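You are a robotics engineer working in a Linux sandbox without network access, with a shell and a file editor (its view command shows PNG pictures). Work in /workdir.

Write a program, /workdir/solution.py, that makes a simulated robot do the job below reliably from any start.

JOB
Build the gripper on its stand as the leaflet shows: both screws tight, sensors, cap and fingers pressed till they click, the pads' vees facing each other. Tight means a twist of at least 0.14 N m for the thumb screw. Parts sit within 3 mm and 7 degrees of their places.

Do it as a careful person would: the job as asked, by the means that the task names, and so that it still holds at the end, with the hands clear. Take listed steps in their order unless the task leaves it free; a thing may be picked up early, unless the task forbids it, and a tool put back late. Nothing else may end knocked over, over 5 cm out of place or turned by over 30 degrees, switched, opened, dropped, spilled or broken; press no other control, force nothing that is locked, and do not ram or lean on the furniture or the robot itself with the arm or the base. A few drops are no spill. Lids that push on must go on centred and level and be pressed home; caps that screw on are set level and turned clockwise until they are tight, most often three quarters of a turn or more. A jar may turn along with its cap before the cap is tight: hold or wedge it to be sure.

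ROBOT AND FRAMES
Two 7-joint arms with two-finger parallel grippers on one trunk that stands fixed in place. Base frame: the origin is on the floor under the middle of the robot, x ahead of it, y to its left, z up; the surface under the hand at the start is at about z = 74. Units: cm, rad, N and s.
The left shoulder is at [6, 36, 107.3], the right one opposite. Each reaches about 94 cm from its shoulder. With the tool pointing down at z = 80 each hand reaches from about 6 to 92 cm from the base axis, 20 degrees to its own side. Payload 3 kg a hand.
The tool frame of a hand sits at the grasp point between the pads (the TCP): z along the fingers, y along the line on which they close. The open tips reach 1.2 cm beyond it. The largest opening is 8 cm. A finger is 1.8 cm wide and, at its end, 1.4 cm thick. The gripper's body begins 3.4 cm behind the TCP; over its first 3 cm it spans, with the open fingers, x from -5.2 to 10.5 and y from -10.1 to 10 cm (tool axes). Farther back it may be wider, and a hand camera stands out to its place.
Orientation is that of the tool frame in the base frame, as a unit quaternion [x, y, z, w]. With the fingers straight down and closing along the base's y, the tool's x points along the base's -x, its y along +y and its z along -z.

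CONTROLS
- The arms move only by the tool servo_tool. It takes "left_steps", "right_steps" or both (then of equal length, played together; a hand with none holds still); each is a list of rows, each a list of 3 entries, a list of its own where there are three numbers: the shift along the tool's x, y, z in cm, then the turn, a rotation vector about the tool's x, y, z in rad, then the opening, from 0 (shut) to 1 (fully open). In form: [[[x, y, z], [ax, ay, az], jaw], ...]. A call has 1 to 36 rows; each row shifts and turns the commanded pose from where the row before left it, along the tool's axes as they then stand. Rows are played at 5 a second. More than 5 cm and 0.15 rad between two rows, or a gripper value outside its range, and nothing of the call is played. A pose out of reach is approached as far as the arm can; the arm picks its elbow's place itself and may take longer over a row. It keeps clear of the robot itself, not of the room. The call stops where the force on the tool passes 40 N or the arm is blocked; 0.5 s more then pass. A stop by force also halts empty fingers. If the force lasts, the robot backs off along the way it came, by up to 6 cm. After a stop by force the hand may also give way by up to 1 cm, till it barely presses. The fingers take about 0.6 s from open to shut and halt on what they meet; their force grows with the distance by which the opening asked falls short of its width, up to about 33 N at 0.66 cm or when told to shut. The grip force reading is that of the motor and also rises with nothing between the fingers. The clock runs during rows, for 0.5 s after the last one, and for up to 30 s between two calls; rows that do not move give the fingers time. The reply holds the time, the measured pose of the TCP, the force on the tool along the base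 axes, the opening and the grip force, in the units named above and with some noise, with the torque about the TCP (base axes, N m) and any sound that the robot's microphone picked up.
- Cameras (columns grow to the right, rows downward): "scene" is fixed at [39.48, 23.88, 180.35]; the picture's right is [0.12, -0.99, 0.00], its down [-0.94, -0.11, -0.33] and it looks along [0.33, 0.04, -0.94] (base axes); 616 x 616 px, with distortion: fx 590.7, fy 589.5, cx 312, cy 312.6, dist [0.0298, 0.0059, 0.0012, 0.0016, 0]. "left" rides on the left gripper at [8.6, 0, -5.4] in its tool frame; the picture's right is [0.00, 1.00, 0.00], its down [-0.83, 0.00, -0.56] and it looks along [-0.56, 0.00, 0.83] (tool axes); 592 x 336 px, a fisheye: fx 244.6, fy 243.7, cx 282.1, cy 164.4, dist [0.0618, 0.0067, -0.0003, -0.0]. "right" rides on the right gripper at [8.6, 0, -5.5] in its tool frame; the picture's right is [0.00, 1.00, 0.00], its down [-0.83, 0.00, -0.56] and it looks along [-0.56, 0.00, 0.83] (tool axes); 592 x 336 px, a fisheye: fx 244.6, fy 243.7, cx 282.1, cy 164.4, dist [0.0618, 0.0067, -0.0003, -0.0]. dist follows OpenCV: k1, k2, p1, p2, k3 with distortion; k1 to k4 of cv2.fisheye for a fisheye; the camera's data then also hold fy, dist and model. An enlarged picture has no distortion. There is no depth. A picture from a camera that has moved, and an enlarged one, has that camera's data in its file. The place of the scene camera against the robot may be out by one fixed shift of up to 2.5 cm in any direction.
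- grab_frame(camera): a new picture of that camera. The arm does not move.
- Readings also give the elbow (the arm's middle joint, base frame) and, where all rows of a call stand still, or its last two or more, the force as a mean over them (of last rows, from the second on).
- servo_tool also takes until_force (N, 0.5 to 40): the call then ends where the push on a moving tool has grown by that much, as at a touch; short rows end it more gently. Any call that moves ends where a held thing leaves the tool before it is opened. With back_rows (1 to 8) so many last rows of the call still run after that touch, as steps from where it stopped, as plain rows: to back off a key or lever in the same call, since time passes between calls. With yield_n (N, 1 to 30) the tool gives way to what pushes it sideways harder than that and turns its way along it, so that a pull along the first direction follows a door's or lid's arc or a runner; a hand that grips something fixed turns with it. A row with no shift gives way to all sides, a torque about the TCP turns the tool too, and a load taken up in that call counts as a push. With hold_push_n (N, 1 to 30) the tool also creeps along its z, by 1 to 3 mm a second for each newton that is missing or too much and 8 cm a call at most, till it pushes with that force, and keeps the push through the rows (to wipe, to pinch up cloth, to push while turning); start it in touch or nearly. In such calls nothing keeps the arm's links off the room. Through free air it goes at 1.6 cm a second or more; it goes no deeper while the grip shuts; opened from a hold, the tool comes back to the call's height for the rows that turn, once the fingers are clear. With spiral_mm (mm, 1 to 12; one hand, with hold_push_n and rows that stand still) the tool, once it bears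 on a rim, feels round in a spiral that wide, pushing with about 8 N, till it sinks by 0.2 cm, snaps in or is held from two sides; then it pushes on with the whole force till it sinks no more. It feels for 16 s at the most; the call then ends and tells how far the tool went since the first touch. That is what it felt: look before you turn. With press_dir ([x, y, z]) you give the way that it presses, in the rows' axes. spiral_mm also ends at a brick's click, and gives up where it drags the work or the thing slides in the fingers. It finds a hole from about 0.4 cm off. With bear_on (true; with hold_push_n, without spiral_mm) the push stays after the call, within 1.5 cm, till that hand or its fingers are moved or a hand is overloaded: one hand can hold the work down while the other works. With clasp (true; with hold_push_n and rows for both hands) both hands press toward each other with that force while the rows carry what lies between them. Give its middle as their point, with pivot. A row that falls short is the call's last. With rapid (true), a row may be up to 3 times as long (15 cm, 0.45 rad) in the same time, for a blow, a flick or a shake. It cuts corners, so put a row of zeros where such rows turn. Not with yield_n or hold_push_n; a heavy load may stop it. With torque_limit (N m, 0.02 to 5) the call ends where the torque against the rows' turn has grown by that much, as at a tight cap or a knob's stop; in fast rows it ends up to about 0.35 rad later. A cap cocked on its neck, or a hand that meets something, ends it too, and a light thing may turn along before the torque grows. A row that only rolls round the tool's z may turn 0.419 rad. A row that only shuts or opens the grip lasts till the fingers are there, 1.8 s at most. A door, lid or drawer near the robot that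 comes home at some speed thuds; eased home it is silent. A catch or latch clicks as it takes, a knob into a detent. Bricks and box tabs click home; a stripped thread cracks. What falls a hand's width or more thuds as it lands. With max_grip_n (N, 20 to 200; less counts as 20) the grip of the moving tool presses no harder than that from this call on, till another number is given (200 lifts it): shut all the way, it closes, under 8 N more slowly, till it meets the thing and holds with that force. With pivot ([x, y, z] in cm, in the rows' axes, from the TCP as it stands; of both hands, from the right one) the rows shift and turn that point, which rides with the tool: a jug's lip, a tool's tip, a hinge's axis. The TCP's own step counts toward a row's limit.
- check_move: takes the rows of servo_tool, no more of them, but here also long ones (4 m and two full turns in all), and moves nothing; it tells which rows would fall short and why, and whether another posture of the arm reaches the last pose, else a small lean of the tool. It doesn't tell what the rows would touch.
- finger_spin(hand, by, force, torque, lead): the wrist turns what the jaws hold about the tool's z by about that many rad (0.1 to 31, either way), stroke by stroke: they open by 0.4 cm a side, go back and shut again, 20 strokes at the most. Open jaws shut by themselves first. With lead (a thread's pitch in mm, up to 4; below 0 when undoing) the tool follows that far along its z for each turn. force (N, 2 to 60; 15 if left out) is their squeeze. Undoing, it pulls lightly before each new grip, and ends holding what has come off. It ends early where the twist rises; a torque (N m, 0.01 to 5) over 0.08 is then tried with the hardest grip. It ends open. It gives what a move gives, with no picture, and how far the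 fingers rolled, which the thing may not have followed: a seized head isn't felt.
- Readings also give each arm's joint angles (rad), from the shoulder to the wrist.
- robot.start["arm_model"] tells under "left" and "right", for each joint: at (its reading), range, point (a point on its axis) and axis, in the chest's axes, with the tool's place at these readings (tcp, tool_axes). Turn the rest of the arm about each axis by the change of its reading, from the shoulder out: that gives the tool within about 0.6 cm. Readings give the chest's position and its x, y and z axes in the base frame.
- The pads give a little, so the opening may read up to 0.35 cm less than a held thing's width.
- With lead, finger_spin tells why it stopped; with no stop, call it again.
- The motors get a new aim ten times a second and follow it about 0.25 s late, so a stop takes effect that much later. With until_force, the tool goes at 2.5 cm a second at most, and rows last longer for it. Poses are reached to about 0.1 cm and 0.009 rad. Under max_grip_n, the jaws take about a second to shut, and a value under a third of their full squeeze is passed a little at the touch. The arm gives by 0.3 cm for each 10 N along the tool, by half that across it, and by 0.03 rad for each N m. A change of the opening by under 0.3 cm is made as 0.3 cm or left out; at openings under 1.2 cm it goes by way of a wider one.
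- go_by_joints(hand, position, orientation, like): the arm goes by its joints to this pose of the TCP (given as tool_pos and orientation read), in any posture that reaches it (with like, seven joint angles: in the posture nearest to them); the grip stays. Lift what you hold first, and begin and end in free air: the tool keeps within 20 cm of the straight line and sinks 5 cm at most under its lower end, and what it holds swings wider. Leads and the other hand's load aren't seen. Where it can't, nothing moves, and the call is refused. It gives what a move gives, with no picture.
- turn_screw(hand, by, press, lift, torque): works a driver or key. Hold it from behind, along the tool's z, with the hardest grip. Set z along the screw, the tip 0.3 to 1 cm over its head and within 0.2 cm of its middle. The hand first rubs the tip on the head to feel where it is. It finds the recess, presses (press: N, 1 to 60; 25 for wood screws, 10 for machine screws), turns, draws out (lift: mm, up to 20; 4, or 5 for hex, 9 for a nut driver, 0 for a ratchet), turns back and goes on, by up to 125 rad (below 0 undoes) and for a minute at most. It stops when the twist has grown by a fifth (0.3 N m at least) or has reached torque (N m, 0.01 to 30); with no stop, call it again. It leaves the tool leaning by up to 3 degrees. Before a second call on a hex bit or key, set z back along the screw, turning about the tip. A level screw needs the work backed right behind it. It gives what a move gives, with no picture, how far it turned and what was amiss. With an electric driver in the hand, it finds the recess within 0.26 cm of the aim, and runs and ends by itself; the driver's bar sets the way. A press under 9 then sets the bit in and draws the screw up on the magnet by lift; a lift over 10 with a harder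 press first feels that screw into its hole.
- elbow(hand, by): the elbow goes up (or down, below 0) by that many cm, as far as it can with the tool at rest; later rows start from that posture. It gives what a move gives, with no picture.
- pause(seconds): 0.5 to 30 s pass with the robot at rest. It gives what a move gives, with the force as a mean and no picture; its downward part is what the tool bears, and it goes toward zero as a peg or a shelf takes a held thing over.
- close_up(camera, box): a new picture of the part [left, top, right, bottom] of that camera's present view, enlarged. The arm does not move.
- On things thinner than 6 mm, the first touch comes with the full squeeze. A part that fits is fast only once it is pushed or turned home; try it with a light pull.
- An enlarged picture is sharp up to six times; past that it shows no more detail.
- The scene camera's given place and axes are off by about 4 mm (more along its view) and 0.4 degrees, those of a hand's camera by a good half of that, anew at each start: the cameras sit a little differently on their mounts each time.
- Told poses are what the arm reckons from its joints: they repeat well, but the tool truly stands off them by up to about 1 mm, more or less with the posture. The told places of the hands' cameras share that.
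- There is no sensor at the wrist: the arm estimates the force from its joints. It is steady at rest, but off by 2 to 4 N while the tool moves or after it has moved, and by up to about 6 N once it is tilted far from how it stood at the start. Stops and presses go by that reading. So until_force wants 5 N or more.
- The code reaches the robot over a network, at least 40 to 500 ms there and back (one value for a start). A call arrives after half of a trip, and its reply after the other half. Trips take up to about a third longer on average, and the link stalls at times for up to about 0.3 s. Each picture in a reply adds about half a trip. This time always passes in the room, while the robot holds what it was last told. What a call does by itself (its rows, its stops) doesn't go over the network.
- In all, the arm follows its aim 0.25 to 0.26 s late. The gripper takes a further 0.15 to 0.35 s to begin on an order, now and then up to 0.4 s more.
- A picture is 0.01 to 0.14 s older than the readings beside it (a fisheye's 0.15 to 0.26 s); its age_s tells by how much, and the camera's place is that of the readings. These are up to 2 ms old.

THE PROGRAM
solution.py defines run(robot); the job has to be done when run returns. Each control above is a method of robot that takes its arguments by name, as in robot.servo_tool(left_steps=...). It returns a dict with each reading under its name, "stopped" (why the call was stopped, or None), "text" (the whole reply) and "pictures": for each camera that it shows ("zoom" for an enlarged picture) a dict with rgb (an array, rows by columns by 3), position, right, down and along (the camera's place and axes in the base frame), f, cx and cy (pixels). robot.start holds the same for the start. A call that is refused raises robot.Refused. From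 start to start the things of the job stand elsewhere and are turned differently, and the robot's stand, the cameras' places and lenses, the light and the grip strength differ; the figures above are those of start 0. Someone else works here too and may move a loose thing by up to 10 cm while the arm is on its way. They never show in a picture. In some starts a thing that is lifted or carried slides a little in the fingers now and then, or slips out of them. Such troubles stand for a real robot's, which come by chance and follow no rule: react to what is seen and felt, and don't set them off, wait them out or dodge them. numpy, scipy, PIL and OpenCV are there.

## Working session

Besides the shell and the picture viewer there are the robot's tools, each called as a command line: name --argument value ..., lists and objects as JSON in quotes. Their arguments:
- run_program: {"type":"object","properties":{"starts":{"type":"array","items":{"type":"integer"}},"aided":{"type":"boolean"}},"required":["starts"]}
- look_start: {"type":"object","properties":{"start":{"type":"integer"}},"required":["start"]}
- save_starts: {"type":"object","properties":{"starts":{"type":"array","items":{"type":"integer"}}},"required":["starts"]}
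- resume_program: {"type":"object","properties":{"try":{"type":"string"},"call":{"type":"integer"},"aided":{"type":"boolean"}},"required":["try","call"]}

Start 0 reads:
t: 0.0
left_tool_pos: [45.71, 31.5, 100.71]
left_orientation: [0.0, 1.0, 0.0, 0.0]
left_ft_force: [0.0, 0.0, 0.0]
left_wrist_torque: [0.0, 0.0, 0.0]
left_gripper_width: 8.0
left_gripper_force: 0.1
left_joint angles: [0.024, -0.367, 0.087, 2.634, 0.042, 0.873, 0.082]
left_elbow: [2.29, 35.41, 139.69]
right_tool_pos: [51.01, -10.72, 107.85]
right_orientation: [0.0, 1.0, -0.001, -0.001]
right_ft_force: [0.0, 0.0, 0.0]
right_wrist_torque: [0.0, 0.0, 0.0]
right_gripper_width: 8.0
right_gripper_force: 0.1
right_joint angles: [0.419, -0.096, 0.091, 2.162, 0.009, 1.079, 0.504]
right_elbow: [10.4, -33.2, 139.5]
chest position: [0.01, 0.01, 107.3]
chest axes: [[1.0, 0.0, 0.0], [0.0, 1.0, 0.0], [0.0, 0.0, 1.0]]
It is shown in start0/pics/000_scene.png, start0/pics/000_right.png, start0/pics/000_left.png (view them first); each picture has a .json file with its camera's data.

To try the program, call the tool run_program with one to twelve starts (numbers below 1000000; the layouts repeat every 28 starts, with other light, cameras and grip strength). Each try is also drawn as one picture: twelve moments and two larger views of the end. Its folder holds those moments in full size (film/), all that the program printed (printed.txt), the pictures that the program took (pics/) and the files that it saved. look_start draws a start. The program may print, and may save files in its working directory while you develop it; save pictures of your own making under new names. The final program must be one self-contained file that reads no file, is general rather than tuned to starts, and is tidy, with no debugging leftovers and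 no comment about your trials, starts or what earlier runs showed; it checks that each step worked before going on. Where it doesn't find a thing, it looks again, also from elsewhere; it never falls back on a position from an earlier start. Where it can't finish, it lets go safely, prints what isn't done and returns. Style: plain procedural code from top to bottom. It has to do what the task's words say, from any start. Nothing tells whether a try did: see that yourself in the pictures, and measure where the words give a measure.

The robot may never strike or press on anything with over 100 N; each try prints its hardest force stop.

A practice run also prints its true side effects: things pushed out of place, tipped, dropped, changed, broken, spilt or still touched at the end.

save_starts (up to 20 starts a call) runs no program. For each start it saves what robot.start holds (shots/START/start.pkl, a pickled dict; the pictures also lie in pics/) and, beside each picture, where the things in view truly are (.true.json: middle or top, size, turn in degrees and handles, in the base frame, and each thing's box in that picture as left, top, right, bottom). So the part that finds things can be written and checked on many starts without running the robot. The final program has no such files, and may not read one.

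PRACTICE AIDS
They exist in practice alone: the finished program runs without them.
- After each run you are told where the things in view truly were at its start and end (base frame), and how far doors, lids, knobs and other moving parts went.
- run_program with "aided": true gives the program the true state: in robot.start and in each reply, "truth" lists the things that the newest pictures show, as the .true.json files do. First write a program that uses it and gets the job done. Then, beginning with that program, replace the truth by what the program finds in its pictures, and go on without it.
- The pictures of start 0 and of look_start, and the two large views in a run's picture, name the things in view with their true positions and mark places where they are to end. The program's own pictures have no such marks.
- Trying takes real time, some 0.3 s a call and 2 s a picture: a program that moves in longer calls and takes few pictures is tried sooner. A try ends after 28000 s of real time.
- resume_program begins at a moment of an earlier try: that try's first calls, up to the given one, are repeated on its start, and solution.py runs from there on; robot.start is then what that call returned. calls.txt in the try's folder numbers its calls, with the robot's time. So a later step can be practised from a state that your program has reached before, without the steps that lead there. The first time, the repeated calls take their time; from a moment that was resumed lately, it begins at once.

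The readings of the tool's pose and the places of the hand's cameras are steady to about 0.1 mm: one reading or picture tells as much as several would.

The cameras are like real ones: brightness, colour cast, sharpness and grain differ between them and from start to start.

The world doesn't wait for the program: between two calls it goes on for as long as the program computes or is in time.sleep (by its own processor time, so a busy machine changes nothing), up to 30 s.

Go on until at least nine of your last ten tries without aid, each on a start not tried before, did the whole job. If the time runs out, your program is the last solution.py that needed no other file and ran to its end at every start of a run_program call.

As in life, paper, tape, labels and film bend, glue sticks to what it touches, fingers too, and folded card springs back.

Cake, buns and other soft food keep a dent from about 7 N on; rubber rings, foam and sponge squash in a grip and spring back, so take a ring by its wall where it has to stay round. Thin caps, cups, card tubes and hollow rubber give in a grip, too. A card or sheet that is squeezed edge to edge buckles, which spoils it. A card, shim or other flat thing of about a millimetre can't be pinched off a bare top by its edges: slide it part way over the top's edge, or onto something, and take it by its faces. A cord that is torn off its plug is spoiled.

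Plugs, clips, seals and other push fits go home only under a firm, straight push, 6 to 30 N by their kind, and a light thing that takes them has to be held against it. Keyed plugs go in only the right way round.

```bash
cd /workdir; ls -laR . | head -50; cat start0/pics/*.json; nproc; free -g; python3 -V
```

```text
.:
total 16
drwxr-xr-x  4 agent agent 4096 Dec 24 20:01 .
drwxr-xr-x 22 root  root  4096 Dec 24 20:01 ..
drwxr-xr-x  2 agent agent 4096 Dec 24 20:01 pics
drwxr-xr-x  3 agent agent 4096 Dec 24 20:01 start0

./pics:
total 8
drwxr-xr-x 2 agent agent 4096 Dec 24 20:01 .
drwxr-xr-x 4 agent agent 4096 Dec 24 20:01 ..

./start0:
total 12
drwxr-xr-x 3 agent agent 4096 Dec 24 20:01 .
drwxr-xr-x 4 agent agent 4096 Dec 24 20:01 ..
drwxr-xr-x 2 agent agent 4096 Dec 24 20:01 pics

./start0/pics:
total 1016
drwxr-xr-x 2 agent agent   4096 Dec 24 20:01 .
drwxr-xr-x 3 agent agent   4096 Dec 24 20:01 ..
-rw-r--r-- 1 agent agent    267 Jan  1  1970 000_left.json
-rw-r--r-- 1 agent agent 241151 Jan  1  1970 000_left.png
-rw-r--r-- 1 agent agent    266 Jan  1  1970 000_right.json
-rw-r--r-- 1 agent agent 289548 Jan  1  1970 000_right.png
-rw-r--r-- 1 agent agent    273 Jan  1  1970 000_scene.json
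-rw-r--r-- 1 agent agent 484272 Jan  1  1970 000_scene.png
{"position": [37.15, 31.51, 106.15], "right": [0.0006, 1.0, 0.0007], "down": [0.8266, -0.0009, 0.5627], "along": [0.5627, 0.0002, -0.8266], "f": 244.6, "cx": 282.1, "cy": 164.4, "fy": 243.7, "dist": [0.0618, 0.0067, -0.0003, -0.0], "model": "fisheye", "age_s": 0.238}{"position": [42.5, -10.73, 113.28], "right": [0.0002, 1.0, -0.0016], "down": [0.8278, 0.0008, 0.561], "along": [0.561, -0.0014, -0.8278], "f": 244.6, "cx": 282.1, "cy": 164.4, "fy": 243.7, "dist": [0.0618, 0.0067, -0.0003, -0.0], "model": "fisheye", "age_s": 0.244}{"position": [39.48, 23.88, 180.35], "right": [0.1153, -0.9933, 0.0], "down": [-0.9372, -0.1088, -0.3314], "along": [0.3292, 0.0382, -0.9435], "f": 590.7, "cx": 312.0, "cy": 312.6, "fy": 589.5, "dist": [0.0298, 0.0059, 0.0012, 0.0016, 0], "model": "radial", "age_s": 0.063}2
               total        used        free      shared  buff/cache   available
Mem:               3           0           3           0           0           3
Swap:              0           0           0
Python 3.13.15
```

View /workdir/start0/pics/000_scene.png

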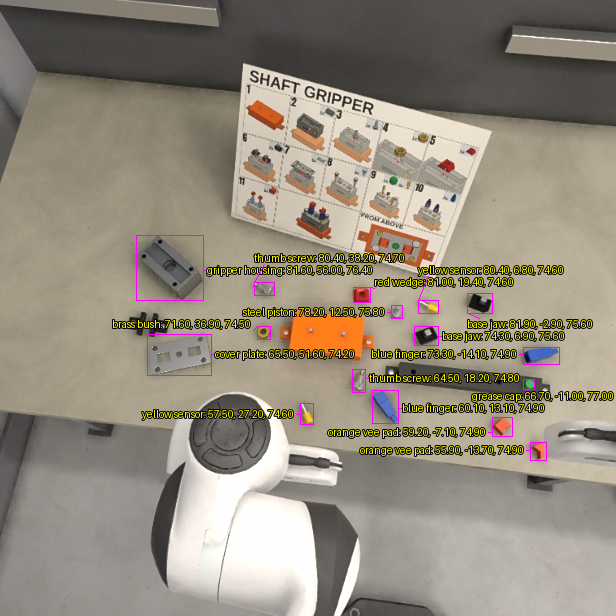

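View /workdir/start0/pics/000_right.png

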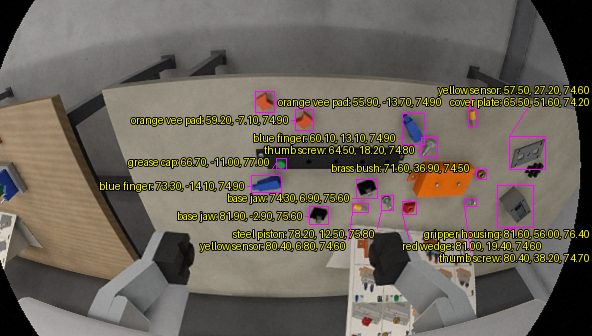

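View /workdir/start0/pics/000_left.png

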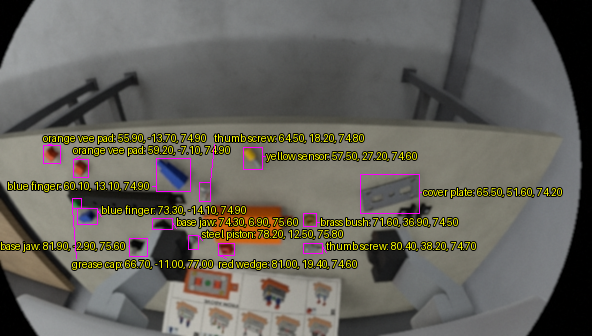

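save_starts --starts '[0,1,2,3,4,5,6,7,8,9,10,11,12,13,14,15,16,17,18,19]'

```text
shots/0: start.pkl, pics/000_scene.true.json, pics/000_right.true.json, pics/000_left.true.json
shots/1: start.pkl, pics/000_scene.true.json, pics/000_right.true.json, pics/000_left.true.json
shots/2: start.pkl, pics/000_scene.true.json, pics/000_right.true.json, pics/000_left.true.json
shots/3: start.pkl, pics/000_scene.true.json, pics/000_right.true.json, pics/000_left.true.json
shots/4: start.pkl, pics/000_scene.true.json, pics/000_right.true.json, pics/000_left.true.json
shots/5: start.pkl, pics/000_scene.true.json, pics/000_right.true.json, pics/000_left.true.json
shots/6: start.pkl, pics/000_scene.true.json, pics/000_right.true.json, pics/000_left.true.json
shots/7: start.pkl, pics/000_scene.true.json, pics/000_right.true.json, pics/000_left.true.json
shots/8: start.pkl, pics/000_scene.true.json, pics/000_right.true.json, pics/000_left.true.json
shots/9: start.pkl, pics/000_scene.true.json, pics/000_right.true.json, pics/000_left.true.json
shots/10: start.pkl, pics/000_scene.true.json, pics/000_right.true.json, pics/000_left.true.json
shots/11: start.pkl, pics/000_scene.true.json, pics/000_right.true.json, pics/000_left.true.json
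shots/12: start.pkl, pics/000_scene.true.json, pics/000_right.true.json, pics/000_left.true.json
shots/13: start.pkl, pics/000_scene.true.json, pics/000_right.true.json, pics/000_left.true.json
shots/14: start.pkl, pics/000_scene.true.json, pics/000_right.true.json, pics/000_left.true.json
shots/15: start.pkl, pics/000_scene.true.json, pics/000_right.true.json, pics/000_left.true.json
shots/16: start.pkl, pics/000_scene.true.json, pics/000_right.true.json, pics/000_left.true.json
shots/17: start.pkl, pics/000_scene.true.json, pics/000_right.true.json, pics/000_left.true.json
shots/18: start.pkl, pics/000_scene.true.json, pics/000_right.true.json, pics/000_left.true.json
shots/19: start.pkl, pics/000_scene.true.json, pics/000_right.true.json, pics/000_left.true.json
```

```bash
cd /workdir; ls -R shots | head -40; cat shots/0/pics/*scene*.true.json
```

```text
shots:
0
1
10
11
12
13
14
15
16
17
18
19
2
3
4
5
6
7
8
9

shots/0:
pics
start.pkl

shots/0/pics:
000_left.json
000_left.png
000_left.true.json
000_right.json
000_right.png
000_right.true.json
000_scene.json
000_scene.png
000_scene.true.json

shots/1:
pics
start.pkl
{"time_s": 0.0, "things": [{"name": "gripper housing", "centre": [81.6, 56.0, 76.4], "size": [11.0, 5.6, 4.8], "yaw": -125.0, "tilt": 0, "foot_top_z": [74.0, 78.8], "box": [136, 235, 203, 300]}, {"name": "steel piston", "centre": [78.2, 12.5, 75.8], "size": [2.0, 2.0, 3.6], "yaw": 32.0, "tilt": 0, "foot_top_z": [74.0, 77.6], "box": [391, 305, 402, 318]}, {"name": "brass bush", "centre": [71.6, 36.9, 74.5], "size": [2.4, 2.4, 1.0], "yaw": -73.0, "tilt": 0, "foot_top_z": [74.0, 75.0], "box": [257, 326, 270, 339]}, {"name": "red wedge", "centre": [81.0, 19.4, 74.6], "size": [3.2, 2.4, 1.3], "yaw": 98.0, "tilt": 0, "foot_top_z": [74.0, 75.3], "box": [353, 287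, 370, 302]}, {"name": "base jaw", "centre": [74.3, 6.9, 75.6], "size": [3.7, 2.5, 3.3], "yaw": -61.0, "tilt": 0, "foot_top_z": [74.0, 77.3], "box": [414, 326, 438, 345]}, {"name": "orange vee pad", "centre": [59.2, -7.1, 74.9], "size": [2.0, 2.2, 1.8], "yaw": 48.0, "tilt": 0, "foot_top_z": [74.0, 75.8], "box": [492, 417, 512, 436]}, {"name": "base jaw", "centre": [81.9, -2.9, 75.6], "size": [3.7, 2.5, 3.3], "yaw": 73.0, "tilt": 0, "foot_top_z": [74.0, 77.3], "box": [467, 293, 492, 313]}, {"name": "orange vee pad", "centre": [55.9, -13.7, 74.9], "size": [2.0, 2.2, 1.8], "yaw": -59.0, "tilt": 0, "foot_top_z": [74.0, 75.8], "box": [530, 442, 546, 460]}, {"name": "cover plate", "centre": [65.5, 51.6, 74.2], "size": [11.0, 5.6, 0.5], "yaw": -71.0, "tilt": 0, "foot_top_z": [74.0, 74.5], "box": [147, 334, 211, 375]}, {"name": "blue finger", "centre": [60.1, 13.1, 74.9], "size": [2.0, 2.0, 5.9], "yaw": -140.0, "tilt": 94, "foot_top_z": [73.7, 76.1], "box": [372, 390, 398, 423]}, {"name": "blue finger", "centre": [73.3, -14.1, 74.9], "size": [2.0, 2.0, 5.9], "yaw": -70.0, "tilt": 94, "foot_top_z": [73.7, 76.1], "box": [523, 347, 559, 364]}, {"name": "thumb screw", "centre": [80.4, 38.2, 74.7], "size": [1.8, 1.8, 3.9], "yaw": 122.0, "tilt": 81, "foot_top_z": [73.4, 76.1], "box": [254, 282, 274, 295]}, {"name": "yellow sensor", "centre": [57.5, 27.2, 74.6], "size": [1.3, 1.3, 3.8], "yaw": 30.0, "tilt": 90, "foot_top_z": [74.0, 75.3], "box": [300, 403, 313, 424]}, {"name": "thumb screw", "centre": [64.5, 18.2, 74.8], "size": [1.8, 1.8, 3.9], "yaw": -64.0, "tilt": 81, "foot_top_z": [73.4, 76.1], "box": [352, 369, 365, 392]}, {"name": "yellow sensor", "centre": [80.4, 6.8, 74.6], "size": [1.3, 1.3, 3.8], "yaw": 68.0, "tilt": 90, "foot_top_z": [74.0, 75.3], "box": [418, 300, 438, 313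]}, {"name": "grease cap", "centre": [66.7, -11.0, 77.0], "size": [1.6, 1.6, 1.6], "yaw": -90.0, "tilt": 0, "foot_top_z": [76.2, 77.8], "box": [523, 379, 534, 389]}]}
```

save_starts --starts '[20,21,22,23,24,25,26,27,28,29,30,31,32,33,34,35,36,37,38,39]'

```text
shots/20: start.pkl, pics/000_scene.true.json, pics/000_right.true.json, pics/000_left.true.json
shots/21: start.pkl, pics/000_scene.true.json, pics/000_right.true.json, pics/000_left.true.json
shots/22: start.pkl, pics/000_scene.true.json, pics/000_right.true.json, pics/000_left.true.json
shots/23: start.pkl, pics/000_scene.true.json, pics/000_right.true.json, pics/000_left.true.json
shots/24: start.pkl, pics/000_scene.true.json, pics/000_right.true.json, pics/000_left.true.json
shots/25: start.pkl, pics/000_scene.true.json, pics/000_right.true.json, pics/000_left.true.json
shots/26: start.pkl, pics/000_scene.true.json, pics/000_right.true.json, pics/000_left.true.json
shots/27: start.pkl, pics/000_scene.true.json, pics/000_right.true.json, pics/000_left.true.json
shots/28: start.pkl, pics/000_scene.true.json, pics/000_right.true.json, pics/000_left.true.json
shots/29: start.pkl, pics/000_scene.true.json, pics/000_right.true.json, pics/000_left.true.json
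shots/30: start.pkl, pics/000_scene.true.json, pics/000_right.true.json, pics/000_left.true.json
shots/31: start.pkl, pics/000_scene.true.json, pics/000_right.true.json, pics/000_left.true.json
shots/32: start.pkl, pics/000_scene.true.json, pics/000_right.true.json, pics/000_left.true.json
shots/33: start.pkl, pics/000_scene.true.json, pics/000_right.true.json, pics/000_left.true.json
shots/34: start.pkl, pics/000_scene.true.json, pics/000_right.true.json, pics/000_left.true.json
shots/35: start.pkl, pics/000_scene.true.json, pics/000_right.true.json, pics/000_left.true.json
shots/36: start.pkl, pics/000_scene.true.json, pics/000_right.true.json, pics/000_left.true.json
shots/37: start.pkl, pics/000_scene.true.json, pics/000_right.true.json, pics/000_left.true.json
shots/38: start.pkl, pics/000_scene.true.json, pics/000_right.true.json, pics/000_left.true.json
shots/39: start.pkl, pics/000_scene.true.json, pics/000_right.true.json, pics/000_left.true.json
```

```bash
cd /workdir; python3 -c "
import pickle
d=pickle.load(open('shots/0/start.pkl','rb'))
for k,v in d.items():
    if k=='pictures':
        for c,p in v.items(): print(c,{a:(b.shape if hasattr(b,'shape') and b.ndim>1 else b) for a,b in p.items()})
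    else: print(k,repr(v))
"
python3 -c "
from PIL import Image
ims=[Image.open(f'shots/{i}/pics/000_scene.png') for i in range(12)]
W=Image.new('RGB',(616*3,616*2))
for i in range(6): W.paste(ims[i],(616*(i%3),616*(i//3)))
W.save('pics/m0.png')
for i in range(6): W.paste(ims[6+i],(616*(i%3),616*(i//3)))
W.save('pics/m1.png')
"; pip list 2>/dev/null; which gcc g++ cc
```

```text
stopped None
text 't: 0.0\nleft_tool_pos: [45.71, 31.5, 100.71]\nleft_orientation: [0.0, 1.0, 0.0, 0.0]\nleft_ft_force: [0.0, 0.0, 0.0]\nleft_wrist_torque: [0.0, 0.0, 0.0]\nleft_gripper_width: 8.0\nleft_gripper_force: 0.1\nleft_joint angles: [0.024, -0.367, 0.087, 2.634, 0.042, 0.873, 0.082]\nleft_elbow: [2.29, 35.41, 139.69]\nright_tool_pos: [51.01, -10.72, 107.85]\nright_orientation: [0.0, 1.0, -0.001, -0.001]\nright_ft_force: [0.0, 0.0, 0.0]\nright_wrist_torque: [0.0, 0.0, 0.0]\nright_gripper_width: 8.0\nright_gripper_force: 0.1\nright_joint angles: [0.419, -0.096, 0.091, 2.162, 0.009, 1.079, 0.504]\nright_elbow: [10.4, -33.2, 139.5]\nchest position: [0.01, 0.01, 107.3]\nchest axes: [[1.0, 0.0, 0.0], [0.0, 1.0, 0.0], [0.0, 0.0, 1.0]]'
t 0.0
left_tool_pos [45.71, 31.5, 100.71]
left_orientation [0.0, 1.0, 0.0, 0.0]
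left_ft_force [0.0, 0.0, 0.0]
left_wrist_torque [0.0, 0.0, 0.0]
left_gripper_width 8.0
left_gripper_force 0.1
left_joint angles [0.024, -0.367, 0.087, 2.634, 0.042, 0.873, 0.082]
left_elbow [2.29, 35.41, 139.69]
right_tool_pos [51.01, -10.72, 107.85]
right_orientation [0.0, 1.0, -0.001, -0.001]
right_ft_force [0.0, 0.0, 0.0]
right_wrist_torque [0.0, 0.0, 0.0]
right_gripper_width 8.0
right_gripper_force 0.1
right_joint angles [0.419, -0.096, 0.091, 2.162, 0.009, 1.079, 0.504]
right_elbow [10.4, -33.2, 139.5]
chest position [0.01, 0.01, 107.3]
chest axes [[1.0, 0.0, 0.0], [0.0, 1.0, 0.0], [0.0, 0.0, 1.0]]
scene {'position': array([ 39.48,  23.88, 180.35]), 'right': array([ 0.1153, -0.9933,  0.    ]), 'down': array([-0.9372, -0.1088, -0.3314]), 'along': array([ 0.3292,  0.0382, -0.9435]), 'f': 590.7, 'cx': 312.0, 'cy': 312.6, 'fy': 589.5, 'dist': array([0.0298, 0.0059, 0.0012, 0.0016, 0.    ]), 'model': 'radial', 'age_s': 0.063, 'rgb': (616, 616, 3)}
right {'position': array([ 42.5 , -10.73, 113.28]), 'right': array([ 2.0e-04,  1.0e+00, -1.6e-03]), 'down': array([8.278e-01, 8.000e-04, 5.610e-01]), 'along': array([ 0.561 , -0.0014, -0.8278]), 'f': 244.6, 'cx': 282.1, 'cy': 164.4, 'fy': 243.7, 'dist': array([ 0.0618,  0.0067, -0.0003, -0.    ]), 'model': 'fisheye', 'age_s': 0.244, 'rgb': (336, 592, 3)}
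left {'position': array([ 37.15,  31.51, 106.15]), 'right': array([6.e-04, 1.e+00, 7.e-04]), 'down': array([ 0.8266, -0.0009,  0.5627]), 'along': array([ 5.627e-01,  2.000e-04, -8.266e-01]), 'f': 244.6, 'cx': 282.1, 'cy': 164.4, 'fy': 243.7, 'dist': array([ 0.0618,  0.0067, -0.0003, -0.    ]), 'model': 'fisheye', 'age_s': 0.238, 'rgb': (336, 592, 3)}
arm_model {'left': {'at': [0.02496, -0.36669, 0.08796, 2.6337, 0.04119, 0.87301, 0.08116], 'range': [[-2.86234, 2.86234], [-1.72788, 1.72788], [-2.86234, 2.86234], [0.10472, 3.03687], [-2.86234, 2.86234], [-0.57596, 3.12414], [-3.64774, 2.07694]], 'point': [[6.0, 36.0, 0.0], [6.0, 36.0, 0.0], [-5.33, 36.28, 29.5], [2.33, 35.37, 32.45], [36.92, 32.23, 14.11], [36.92, 32.23, 14.11], [45.7, 31.52, 3.42]], 'axis': [[0.0, 0.0, -1.0], [0.0249, 0.9997, 0.0], [0.3584, -0.0089, -0.9335], [0.1068, 0.9938, 0.0315], [-0.7642, 0.0618, 0.642], [0.0805, 0.9968, -0.0001], [-0.0007, 0.0001, 1.0]], 'slides': [False, False, False, False, False, False, False], 'tcp': [45.71, 31.52, -6.58], 'tool_axes': [[-1.0, -0.0006, -0.0007], [-0.0006, 1.0, -0.0001], [0.0007, -0.0001, -1.0]]}, 'right': {'at': [0.4194, -0.09669, 0.09023, 2.16229, 0.00873, 1.07792, 0.5044], 'range': [[-2.86234, 2.86234], [-1.72788, 1.72788], [-2.86234, 2.86234], [0.10472, 3.03687], [-2.86234, 2.86234], [-0.57596, 3.12414], [-3.64774, 2.07694]], 'point': [[6.0, -36.0, 0.0], [6.0, -36.0, 0.0], [3.21, -37.24, 31.45], [10.38, -33.23, 32.25], [43.35, -14.94, 21.26], [43.35, -14.94, 21.26], [51.04, -10.7, 10.54]], 'axis': [[0.0, 0.0, 1.0], [-0.4072, 0.9134, 0.0], [-0.0882, -0.0393, 0.9953], [-0.4874, 0.8732, -0.0087], [0.7703, 0.4252, -0.4751], [-0.4837, 0.8752, -0.001], [-0.0014, -0.0019, -1.0]], 'slides': [False, False, False, False, False, False, False], 'tcp': [51.02, -10.72, 0.54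], 'tool_axes': [[-1.0, -0.0005, 0.0014], [-0.0005, 1.0, -0.0019], [-0.0014, -0.0019, -1.0]]}}which: no gcc in (/usr/local/sbin:/usr/local/bin:/usr/sbin:/usr/bin:/sbin:/bin)
which: no g++ in (/usr/local/sbin:/usr/local/bin:/usr/sbin:/usr/bin:/sbin:/bin)
which: no cc in (/usr/local/sbin:/usr/local/bin:/usr/sbin:/usr/bin:/sbin:/bin)
```

View /workdir/pics/m0.png

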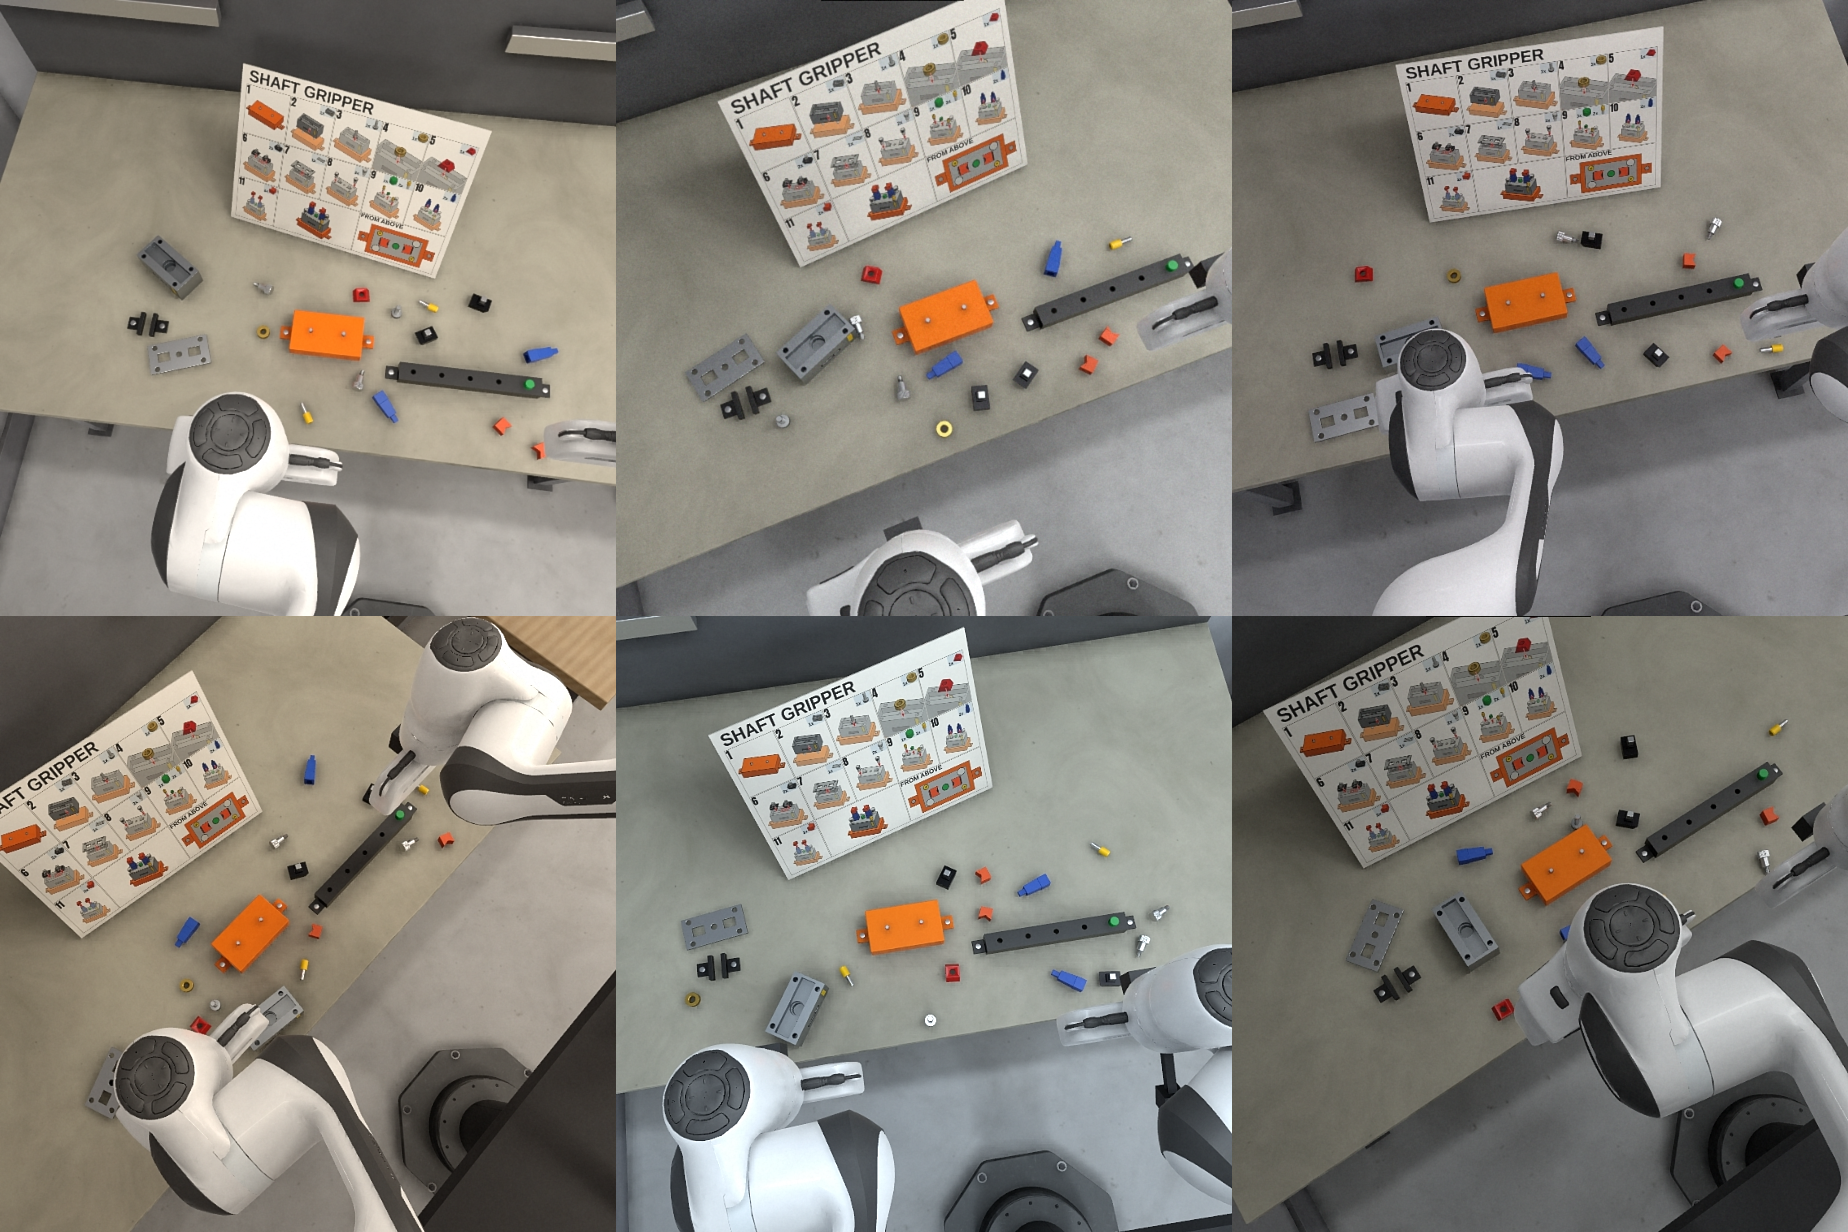

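```bash
cd /workdir; cat > solution.py <<'EOF'
import numpy as np, pickle
from PIL import Image
def run(robot):
    print(robot.start.keys())
    print(robot.start.get('truth'))
    boxes=[[230,55,370,195],[350,95,490,235],[225,130,365,270],[330,160,470,300]]
    boxes+=[[240,85,340,185],[320,105,420,205],[390,115,490,215],[232,135,332,235],[310,150,410,250],[370,165,470,265],[235,175,335,275],[345,195,445,295]]
    for i,b in enumerate(boxes):
        r=robot.close_up(camera='scene',box=b)
        p=r['pictures']['zoom']
        print(p['rgb'].shape,{k:v for k,v in p.items() if k!='rgb'}, r['t'])
    print(r['text'])
EOF
```

```text
(no output)
```

run_program --starts '[0]' --aided true

```text
start 0: the program crashed; ended at 0 s after 1 calls; force stops 0; side effects: none; picture: runs/003_start0/film.png
truly, at the start (base frame, cm): gripper housing middle [81.6, 56.0, 76.4], turned -125.0 degrees; steel piston middle [78.2, 12.5, 75.8], turned 32.0 degrees; brass bush middle [71.6, 36.9, 74.5], turned -73.0 degrees; red wedge middle [81.0, 19.4, 74.6], turned 98.0 degrees; base jaw middle [74.3, 6.9, 75.6], turned -61.0 degrees; orange vee pad middle [59.2, -7.1, 74.9], turned 48.0 degrees; base jaw middle [81.9, -2.9, 75.6], turned 73.0 degrees; orange vee pad middle [55.9, -13.7, 74.9], turned -59.0 degrees; cover plate middle [65.5, 51.6, 74.2], turned -71.0 degrees; blue finger middle [60.1, 13.1, 74.9], turned -140.0 degrees; blue finger middle [73.3, -14.1, 74.9], turned -70.0 degrees; thumb screw middle [80.4, 38.2, 74.7], turned 122.0 degrees; yellow sensor middle [57.5, 27.2, 74.6], turned 30.0 degrees; thumb screw middle [64.5, 18.2, 74.8], turned -64.0 degrees; yellow sensor middle [80.4, 6.8, 74.6], turned 68.0 degrees; grease cap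 middle [66.7, -11.0, 77.0], turned -90.0 degrees
truly, at the end (base frame, cm): gripper housing middle [81.6, 56.0, 76.4], turned -125.0 degrees; steel piston middle [78.2, 12.5, 75.8], turned 32.0 degrees; brass bush middle [71.6, 36.9, 74.5], turned -73.0 degrees; red wedge middle [81.0, 19.4, 74.6], turned 98.0 degrees; base jaw middle [74.3, 6.9, 75.6], turned -61.0 degrees; orange vee pad middle [59.2, -7.1, 74.9], turned 48.0 degrees; base jaw middle [81.9, -2.9, 75.6], turned 73.0 degrees; orange vee pad middle [55.9, -13.7, 74.9], turned -59.0 degrees; cover plate middle [65.5, 51.6, 74.2], turned -71.0 degrees; blue finger middle [60.1, 13.1, 74.9], turned -140.0 degrees; blue finger middle [73.3, -14.1, 74.9], turned -70.0 degrees; thumb screw middle [80.4, 38.2, 74.7], turned 122.0 degrees; yellow sensor middle [57.5, 27.2, 74.6], turned 30.0 degrees; thumb screw middle [64.5, 18.2, 74.8], turned -64.0 degrees; yellow sensor middle [80.4, 6.8, 74.6], turned 68.0 degrees; grease cap middle [66.7, -11.0, 77.0], turned -90.0 degrees
w': -125.0, 'tilt': 0, 'foot_top_z': [74.0, 78.8]}, {'name': 'steel piston', 'centre': [78.2, 12.5, 75.8], 'size': [2.0, 2.0, 3.6], 'yaw': 32.0, 'tilt': 0, 'foot_top_z': [74.0, 77.6]}, {'name': 'brass bush', 'centre': [71.6, 36.9, 74.5], 'size': [2.4, 2.4, 1.0], 'yaw': -73.0, 'tilt': 0, 'foot_top_z': [74.0, 75.0]}, {'name': 'red wedge', 'centre': [81.0, 19.4, 74.6], 'size': [3.2, 2.4, 1.3], 'yaw': 98.0, 'tilt': 0, 'foot_top_z': [74.0, 75.3]}, {'name': 'base jaw', 'centre': [74.3, 6.9, 75.6], 'size': [3.7, 2.5, 3.3], 'yaw': -61.0, 'tilt': 0, 'foot_top_z': [74.0, 77.3]}, {'name': 'orange vee pad', 'centre': [59.2, -7.1, 74.9], 'size': [2.0, 2.2, 1.8], 'yaw': 48.0, 'tilt': 0, 'foot_top_z': [74.0, 75.8]}, {'name': 'base jaw', 'centre':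 [81.9, -2.9, 75.6], 'size': [3.7, 2.5, 3.3], 'yaw': 73.0, 'tilt': 0, 'foot_top_z': [74.0, 77.3]}, {'name': 'orange vee pad', 'centre': [55.9, -13.7, 74.9], 'size': [2.0, 2.2, 1.8], 'yaw': -59.0, 'tilt': 0, 'foot_top_z': [74.0, 75.8]}, {'name': 'cover plate', 'centre': [65.5, 51.6, 74.2], 'size': [11.0, 5.6, 0.5], 'yaw': -71.0, 'tilt': 0, 'foot_top_z': [74.0, 74.5]}, {'name': 'blue finger', 'centre': [60.1, 13.1, 74.9], 'size': [2.0, 2.0, 5.9], 'yaw': -140.0, 'tilt': 94, 'foot_top_z': [73.7, 76.1]}, {'name': 'blue finger', 'centre': [73.3, -14.1, 74.9], 'size': [2.0, 2.0, 5.9], 'yaw': -70.0, 'tilt': 94, 'foot_top_z': [73.7, 76.1]}, {'name': 'thumb screw', 'centre': [80.4, 38.2, 74.7], 'size': [1.8, 1.8, 3.9], 'yaw': 122.0, 'tilt': 81, 'foot_top_z': [73.4, 76.1]}, {'name': 'yellow sensor', 'centre': [57.5, 27.2, 74.6], 'size': [1.3, 1.3, 3.8], 'yaw': 30.0, 'tilt': 90, 'foot_top_z': [74.0, 75.3]}, {'name': 'thumb screw', 'centre': [64.5, 18.2, 74.8], 'size': [1.8, 1.8, 3.9], 'yaw': -64.0, 'tilt': 81, 'foot_top_z': [73.4, 76.1]}, {'name': 'yellow sensor', 'centre': [80.4, 6.8, 74.6], 'size': [1.3, 1.3, 3.8], 'yaw': 68.0, 'tilt': 90, 'foot_top_z': [74.0, 75.3]}, {'name': 'grease cap', 'centre': [66.7, -11.0, 77.0], 'size': [1.6, 1.6, 1.6], 'yaw': -90.0, 'tilt': 0, 'foot_top_z': [76.2, 77.8]}]
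Traceback (most recent call last):
  File "solution.py", line 11, in run
    print(p['rgb'].shape,{k:v for k,v in p.items() if k!='rgb'}, r['t'])
                                                                 ~^^^^^
KeyError: 't'
```

```bash
cd /workdir; sed -i "s/, r\['t'\])/)/; s/    print(robot.start.get('truth'))//" solution.py; ls runs/*
```

```text
calls.txt
film
film.png
pics
printed.txt
solution.py
```

run_program --starts '[0]'

```text
start 0: the program ran to its end; ended at 5 s after 12 calls; force stops 0; side effects: none; picture: runs/004_start0/film.png
truly, at the start (base frame, cm): gripper housing middle [81.6, 56.0, 76.4], turned -125.0 degrees; steel piston middle [78.2, 12.5, 75.8], turned 32.0 degrees; brass bush middle [71.6, 36.9, 74.5], turned -73.0 degrees; red wedge middle [81.0, 19.4, 74.6], turned 98.0 degrees; base jaw middle [74.3, 6.9, 75.6], turned -61.0 degrees; orange vee pad middle [59.2, -7.1, 74.9], turned 48.0 degrees; base jaw middle [81.9, -2.9, 75.6], turned 73.0 degrees; orange vee pad middle [55.9, -13.7, 74.9], turned -59.0 degrees; cover plate middle [65.5, 51.6, 74.2], turned -71.0 degrees; blue finger middle [60.1, 13.1, 74.9], turned -140.0 degrees; blue finger middle [73.3, -14.1, 74.9], turned -70.0 degrees; thumb screw middle [80.4, 38.2, 74.7], turned 122.0 degrees; yellow sensor middle [57.5, 27.2, 74.6], turned 30.0 degrees; thumb screw middle [64.5, 18.2, 74.8], turned -64.0 degrees; yellow sensor middle [80.4, 6.8, 74.6], turned 68.0 degrees; grease cap middle [66.7, -11.0, 77.0], turned -90.0 degrees
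truly, at the end (base frame, cm): gripper housing middle [81.6, 56.0, 76.4], turned -125.0 degrees; steel piston middle [78.2, 12.5, 75.8], turned 32.0 degrees; brass bush middle [71.6, 36.9, 74.5], turned -73.0 degrees; red wedge middle [81.0, 19.4, 74.6], turned 98.0 degrees; base jaw middle [74.3, 6.9, 75.6], turned -61.0 degrees; orange vee pad middle [59.2, -7.1, 74.9], turned 48.0 degrees; base jaw middle [81.9, -2.9, 75.6], turned 73.0 degrees; orange vee pad middle [55.9, -13.7, 74.9], turned -59.0 degrees; cover plate middle [65.5, 51.6, 74.2], turned -71.0 degrees; blue finger middle [60.1, 13.1, 74.9], turned -140.0 degrees; blue finger middle [73.3, -14.1, 74.9], turned -70.0 degrees; thumb screw middle [80.4, 38.2, 74.7], turned 122.0 degrees; yellow sensor middle [57.5, 27.2, 74.6], turned 30.0 degrees; thumb screw middle [64.5, 18.2, 74.8], turned -64.0 degrees; yellow sensor middle [80.4, 6.8, 74.6], turned 68.0 degrees; grease cap middle [66.7, -11.0, 77.0], turned -90.0 degrees
23.88, 180.35]), 'right': array([ 0.1153, -0.9933,  0.    ]), 'down': array([-0.9372, -0.1088, -0.3314]), 'along': array([ 0.3292,  0.0382, -0.9435]), 'f': 2599.9, 'cx': 382.7, 'cy': 803.7, 'age_s': 0.093}
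(616, 616, 3) {'position': array([ 39.48,  23.88, 180.35]), 'right': array([ 0.1153, -0.9933,  0.    ]), 'down': array([-0.9372, -0.1088, -0.3314]), 'along': array([ 0.3292,  0.0382, -0.9435]), 'f': 2598.3, 'cx': -77.9, 'cy': 671.6, 'age_s': 0.085}
(616, 616, 3) {'position': array([ 39.48,  23.88, 180.35]), 'right': array([ 0.1153, -0.9933,  0.    ]), 'down': array([-0.9372, -0.1088, -0.3314]), 'along': array([ 0.3292,  0.0382, -0.9435]), 'f': 3643.1, 'cx': 443.8, 'cy': 1402.8, 'age_s': 0.067}
(616, 616, 3) {'position': array([ 39.48,  23.88, 180.35]), 'right': array([ 0.1153, -0.9933,  0.    ]), 'down': array([-0.9372, -0.1088, -0.3314]), 'along': array([ 0.3292,  0.0382, -0.9435]), 'f': 3646.1, 'cx': -48.7, 'cy': 1280.5, 'age_s': 0.096}
(616, 616, 3) {'position': array([ 39.48,  23.88, 180.35]), 'right': array([ 0.1153, -0.9933,  0.    ]), 'down': array([-0.9372, -0.1088, -0.3314]), 'along': array([ 0.3292,  0.0382, -0.9435]), 'f': 3640.2, 'cx': -476.9, 'cy': 1216.4, 'age_s': 0.078}
(616, 616, 3) {'position': array([ 39.48,  23.88, 180.35]), 'right': array([ 0.1153, -0.9933,  0.    ]), 'down': array([-0.9372, -0.1088, -0.3314]), 'along': array([ 0.3292,  0.0382, -0.9435]), 'f': 3640.2, 'cx': 492.9, 'cy': 1094.9, 'age_s': 0.079}
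(616, 616, 3) {'position': array([ 39.48,  23.88, 180.35]), 'right': array([ 0.1153, -0.9933,  0.    ]), 'down': array([-0.9372, -0.1088, -0.3314]), 'along': array([ 0.3292,  0.0382, -0.9435]), 'f': 3637.2, 'cx': 12.9, 'cy': 1001.6, 'age_s': 0.111}
(616, 616, 3) {'position': array([ 39.48,  23.88, 180.35]), 'right': array([ 0.1153, -0.9933,  0.    ]), 'down': array([-0.9372, -0.1088, -0.3314]), 'along': array([ 0.3292,  0.0382, -0.9435]), 'f': 3637.2, 'cx': -355.0, 'cy': 909.1, 'age_s': 0.103}
(616, 616, 3) {'position': array([ 39.48,  23.88, 180.35]), 'right': array([ 0.1153, -0.9933,  0.    ]), 'down': array([-0.9372, -0.1088, -0.3314]), 'along': array([ 0.3292,  0.0382, -0.9435]), 'f': 3634.3, 'cx': 474.1, 'cy': 847.5, 'age_s': 0.095}
(616, 616, 3) {'position': array([ 39.48,  23.88, 180.35]), 'right': array([ 0.1153, -0.9933,  0.    ]), 'down': array([-0.9372, -0.1088, -0.3314]), 'along': array([ 0.3292,  0.0382, -0.9435]), 'f': 3634.3, 'cx': -201.5, 'cy': 724.3, 'age_s': 0.057}
6.15 times; it has an f, cx and cy of its own
```

```bash
cd /workdir; ls runs/004_start0/pics; cat runs/004_start0/calls.txt; cat > mont.py <<'EOF'
import sys
from PIL import Image
def mont(files,out,cols=3,scale=1.0):
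    ims=[Image.open(f).convert('RGB') for f in files]
    ims=[i.resize((int(i.width*scale),int(i.height*scale)),Image.LANCZOS) for i in ims]
    w=max(i.width for i in ims);h=max(i.height for i in ims)
    W=Image.new('RGB',(w*cols,h*((len(ims)+cols-1)//cols)))
    for k,i in enumerate(ims): W.paste(i,(w*(k%cols),h*(k//cols)))
    W.save(out)
if __name__=='__main__':
    mont(sys.argv[4:],sys.argv[1],int(sys.argv[2]),float(sys.argv[3]))
EOF
python3 mont.py pics/m0.png 3 1 $(ls runs/004_start0/pics/*zoom*.png | sed -n 5,10p);  python3 mont.py pics/m1.png 2 1.3 $(ls runs/004_start0/pics/*zoom*.png | sed -n 11,12p)
```

```text
000_left.json
000_left.png
000_right.json
000_right.png
000_scene.json
000_scene.png
001_zoom.json
001_zoom.png
002_zoom.json
002_zoom.png
003_zoom.json
003_zoom.png
004_zoom.json
004_zoom.png
005_zoom.json
005_zoom.png
006_zoom.json
006_zoom.png
007_zoom.json
007_zoom.png
008_zoom.json
008_zoom.png
009_zoom.json
009_zoom.png
010_zoom.json
010_zoom.png
011_zoom.json
011_zoom.png
012_zoom.json
012_zoom.png
1 0.2 s close_up
2 0.6 s close_up
3 1.1 s close_up
4 1.6 s close_up
5 2.0 s close_up
6 2.4 s close_up
7 2.9 s close_up
8 3.4 s close_up
9 3.9 s close_up
10 4.3 s close_up
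11 4.8 s close_up
12 5.2 s close_up
```

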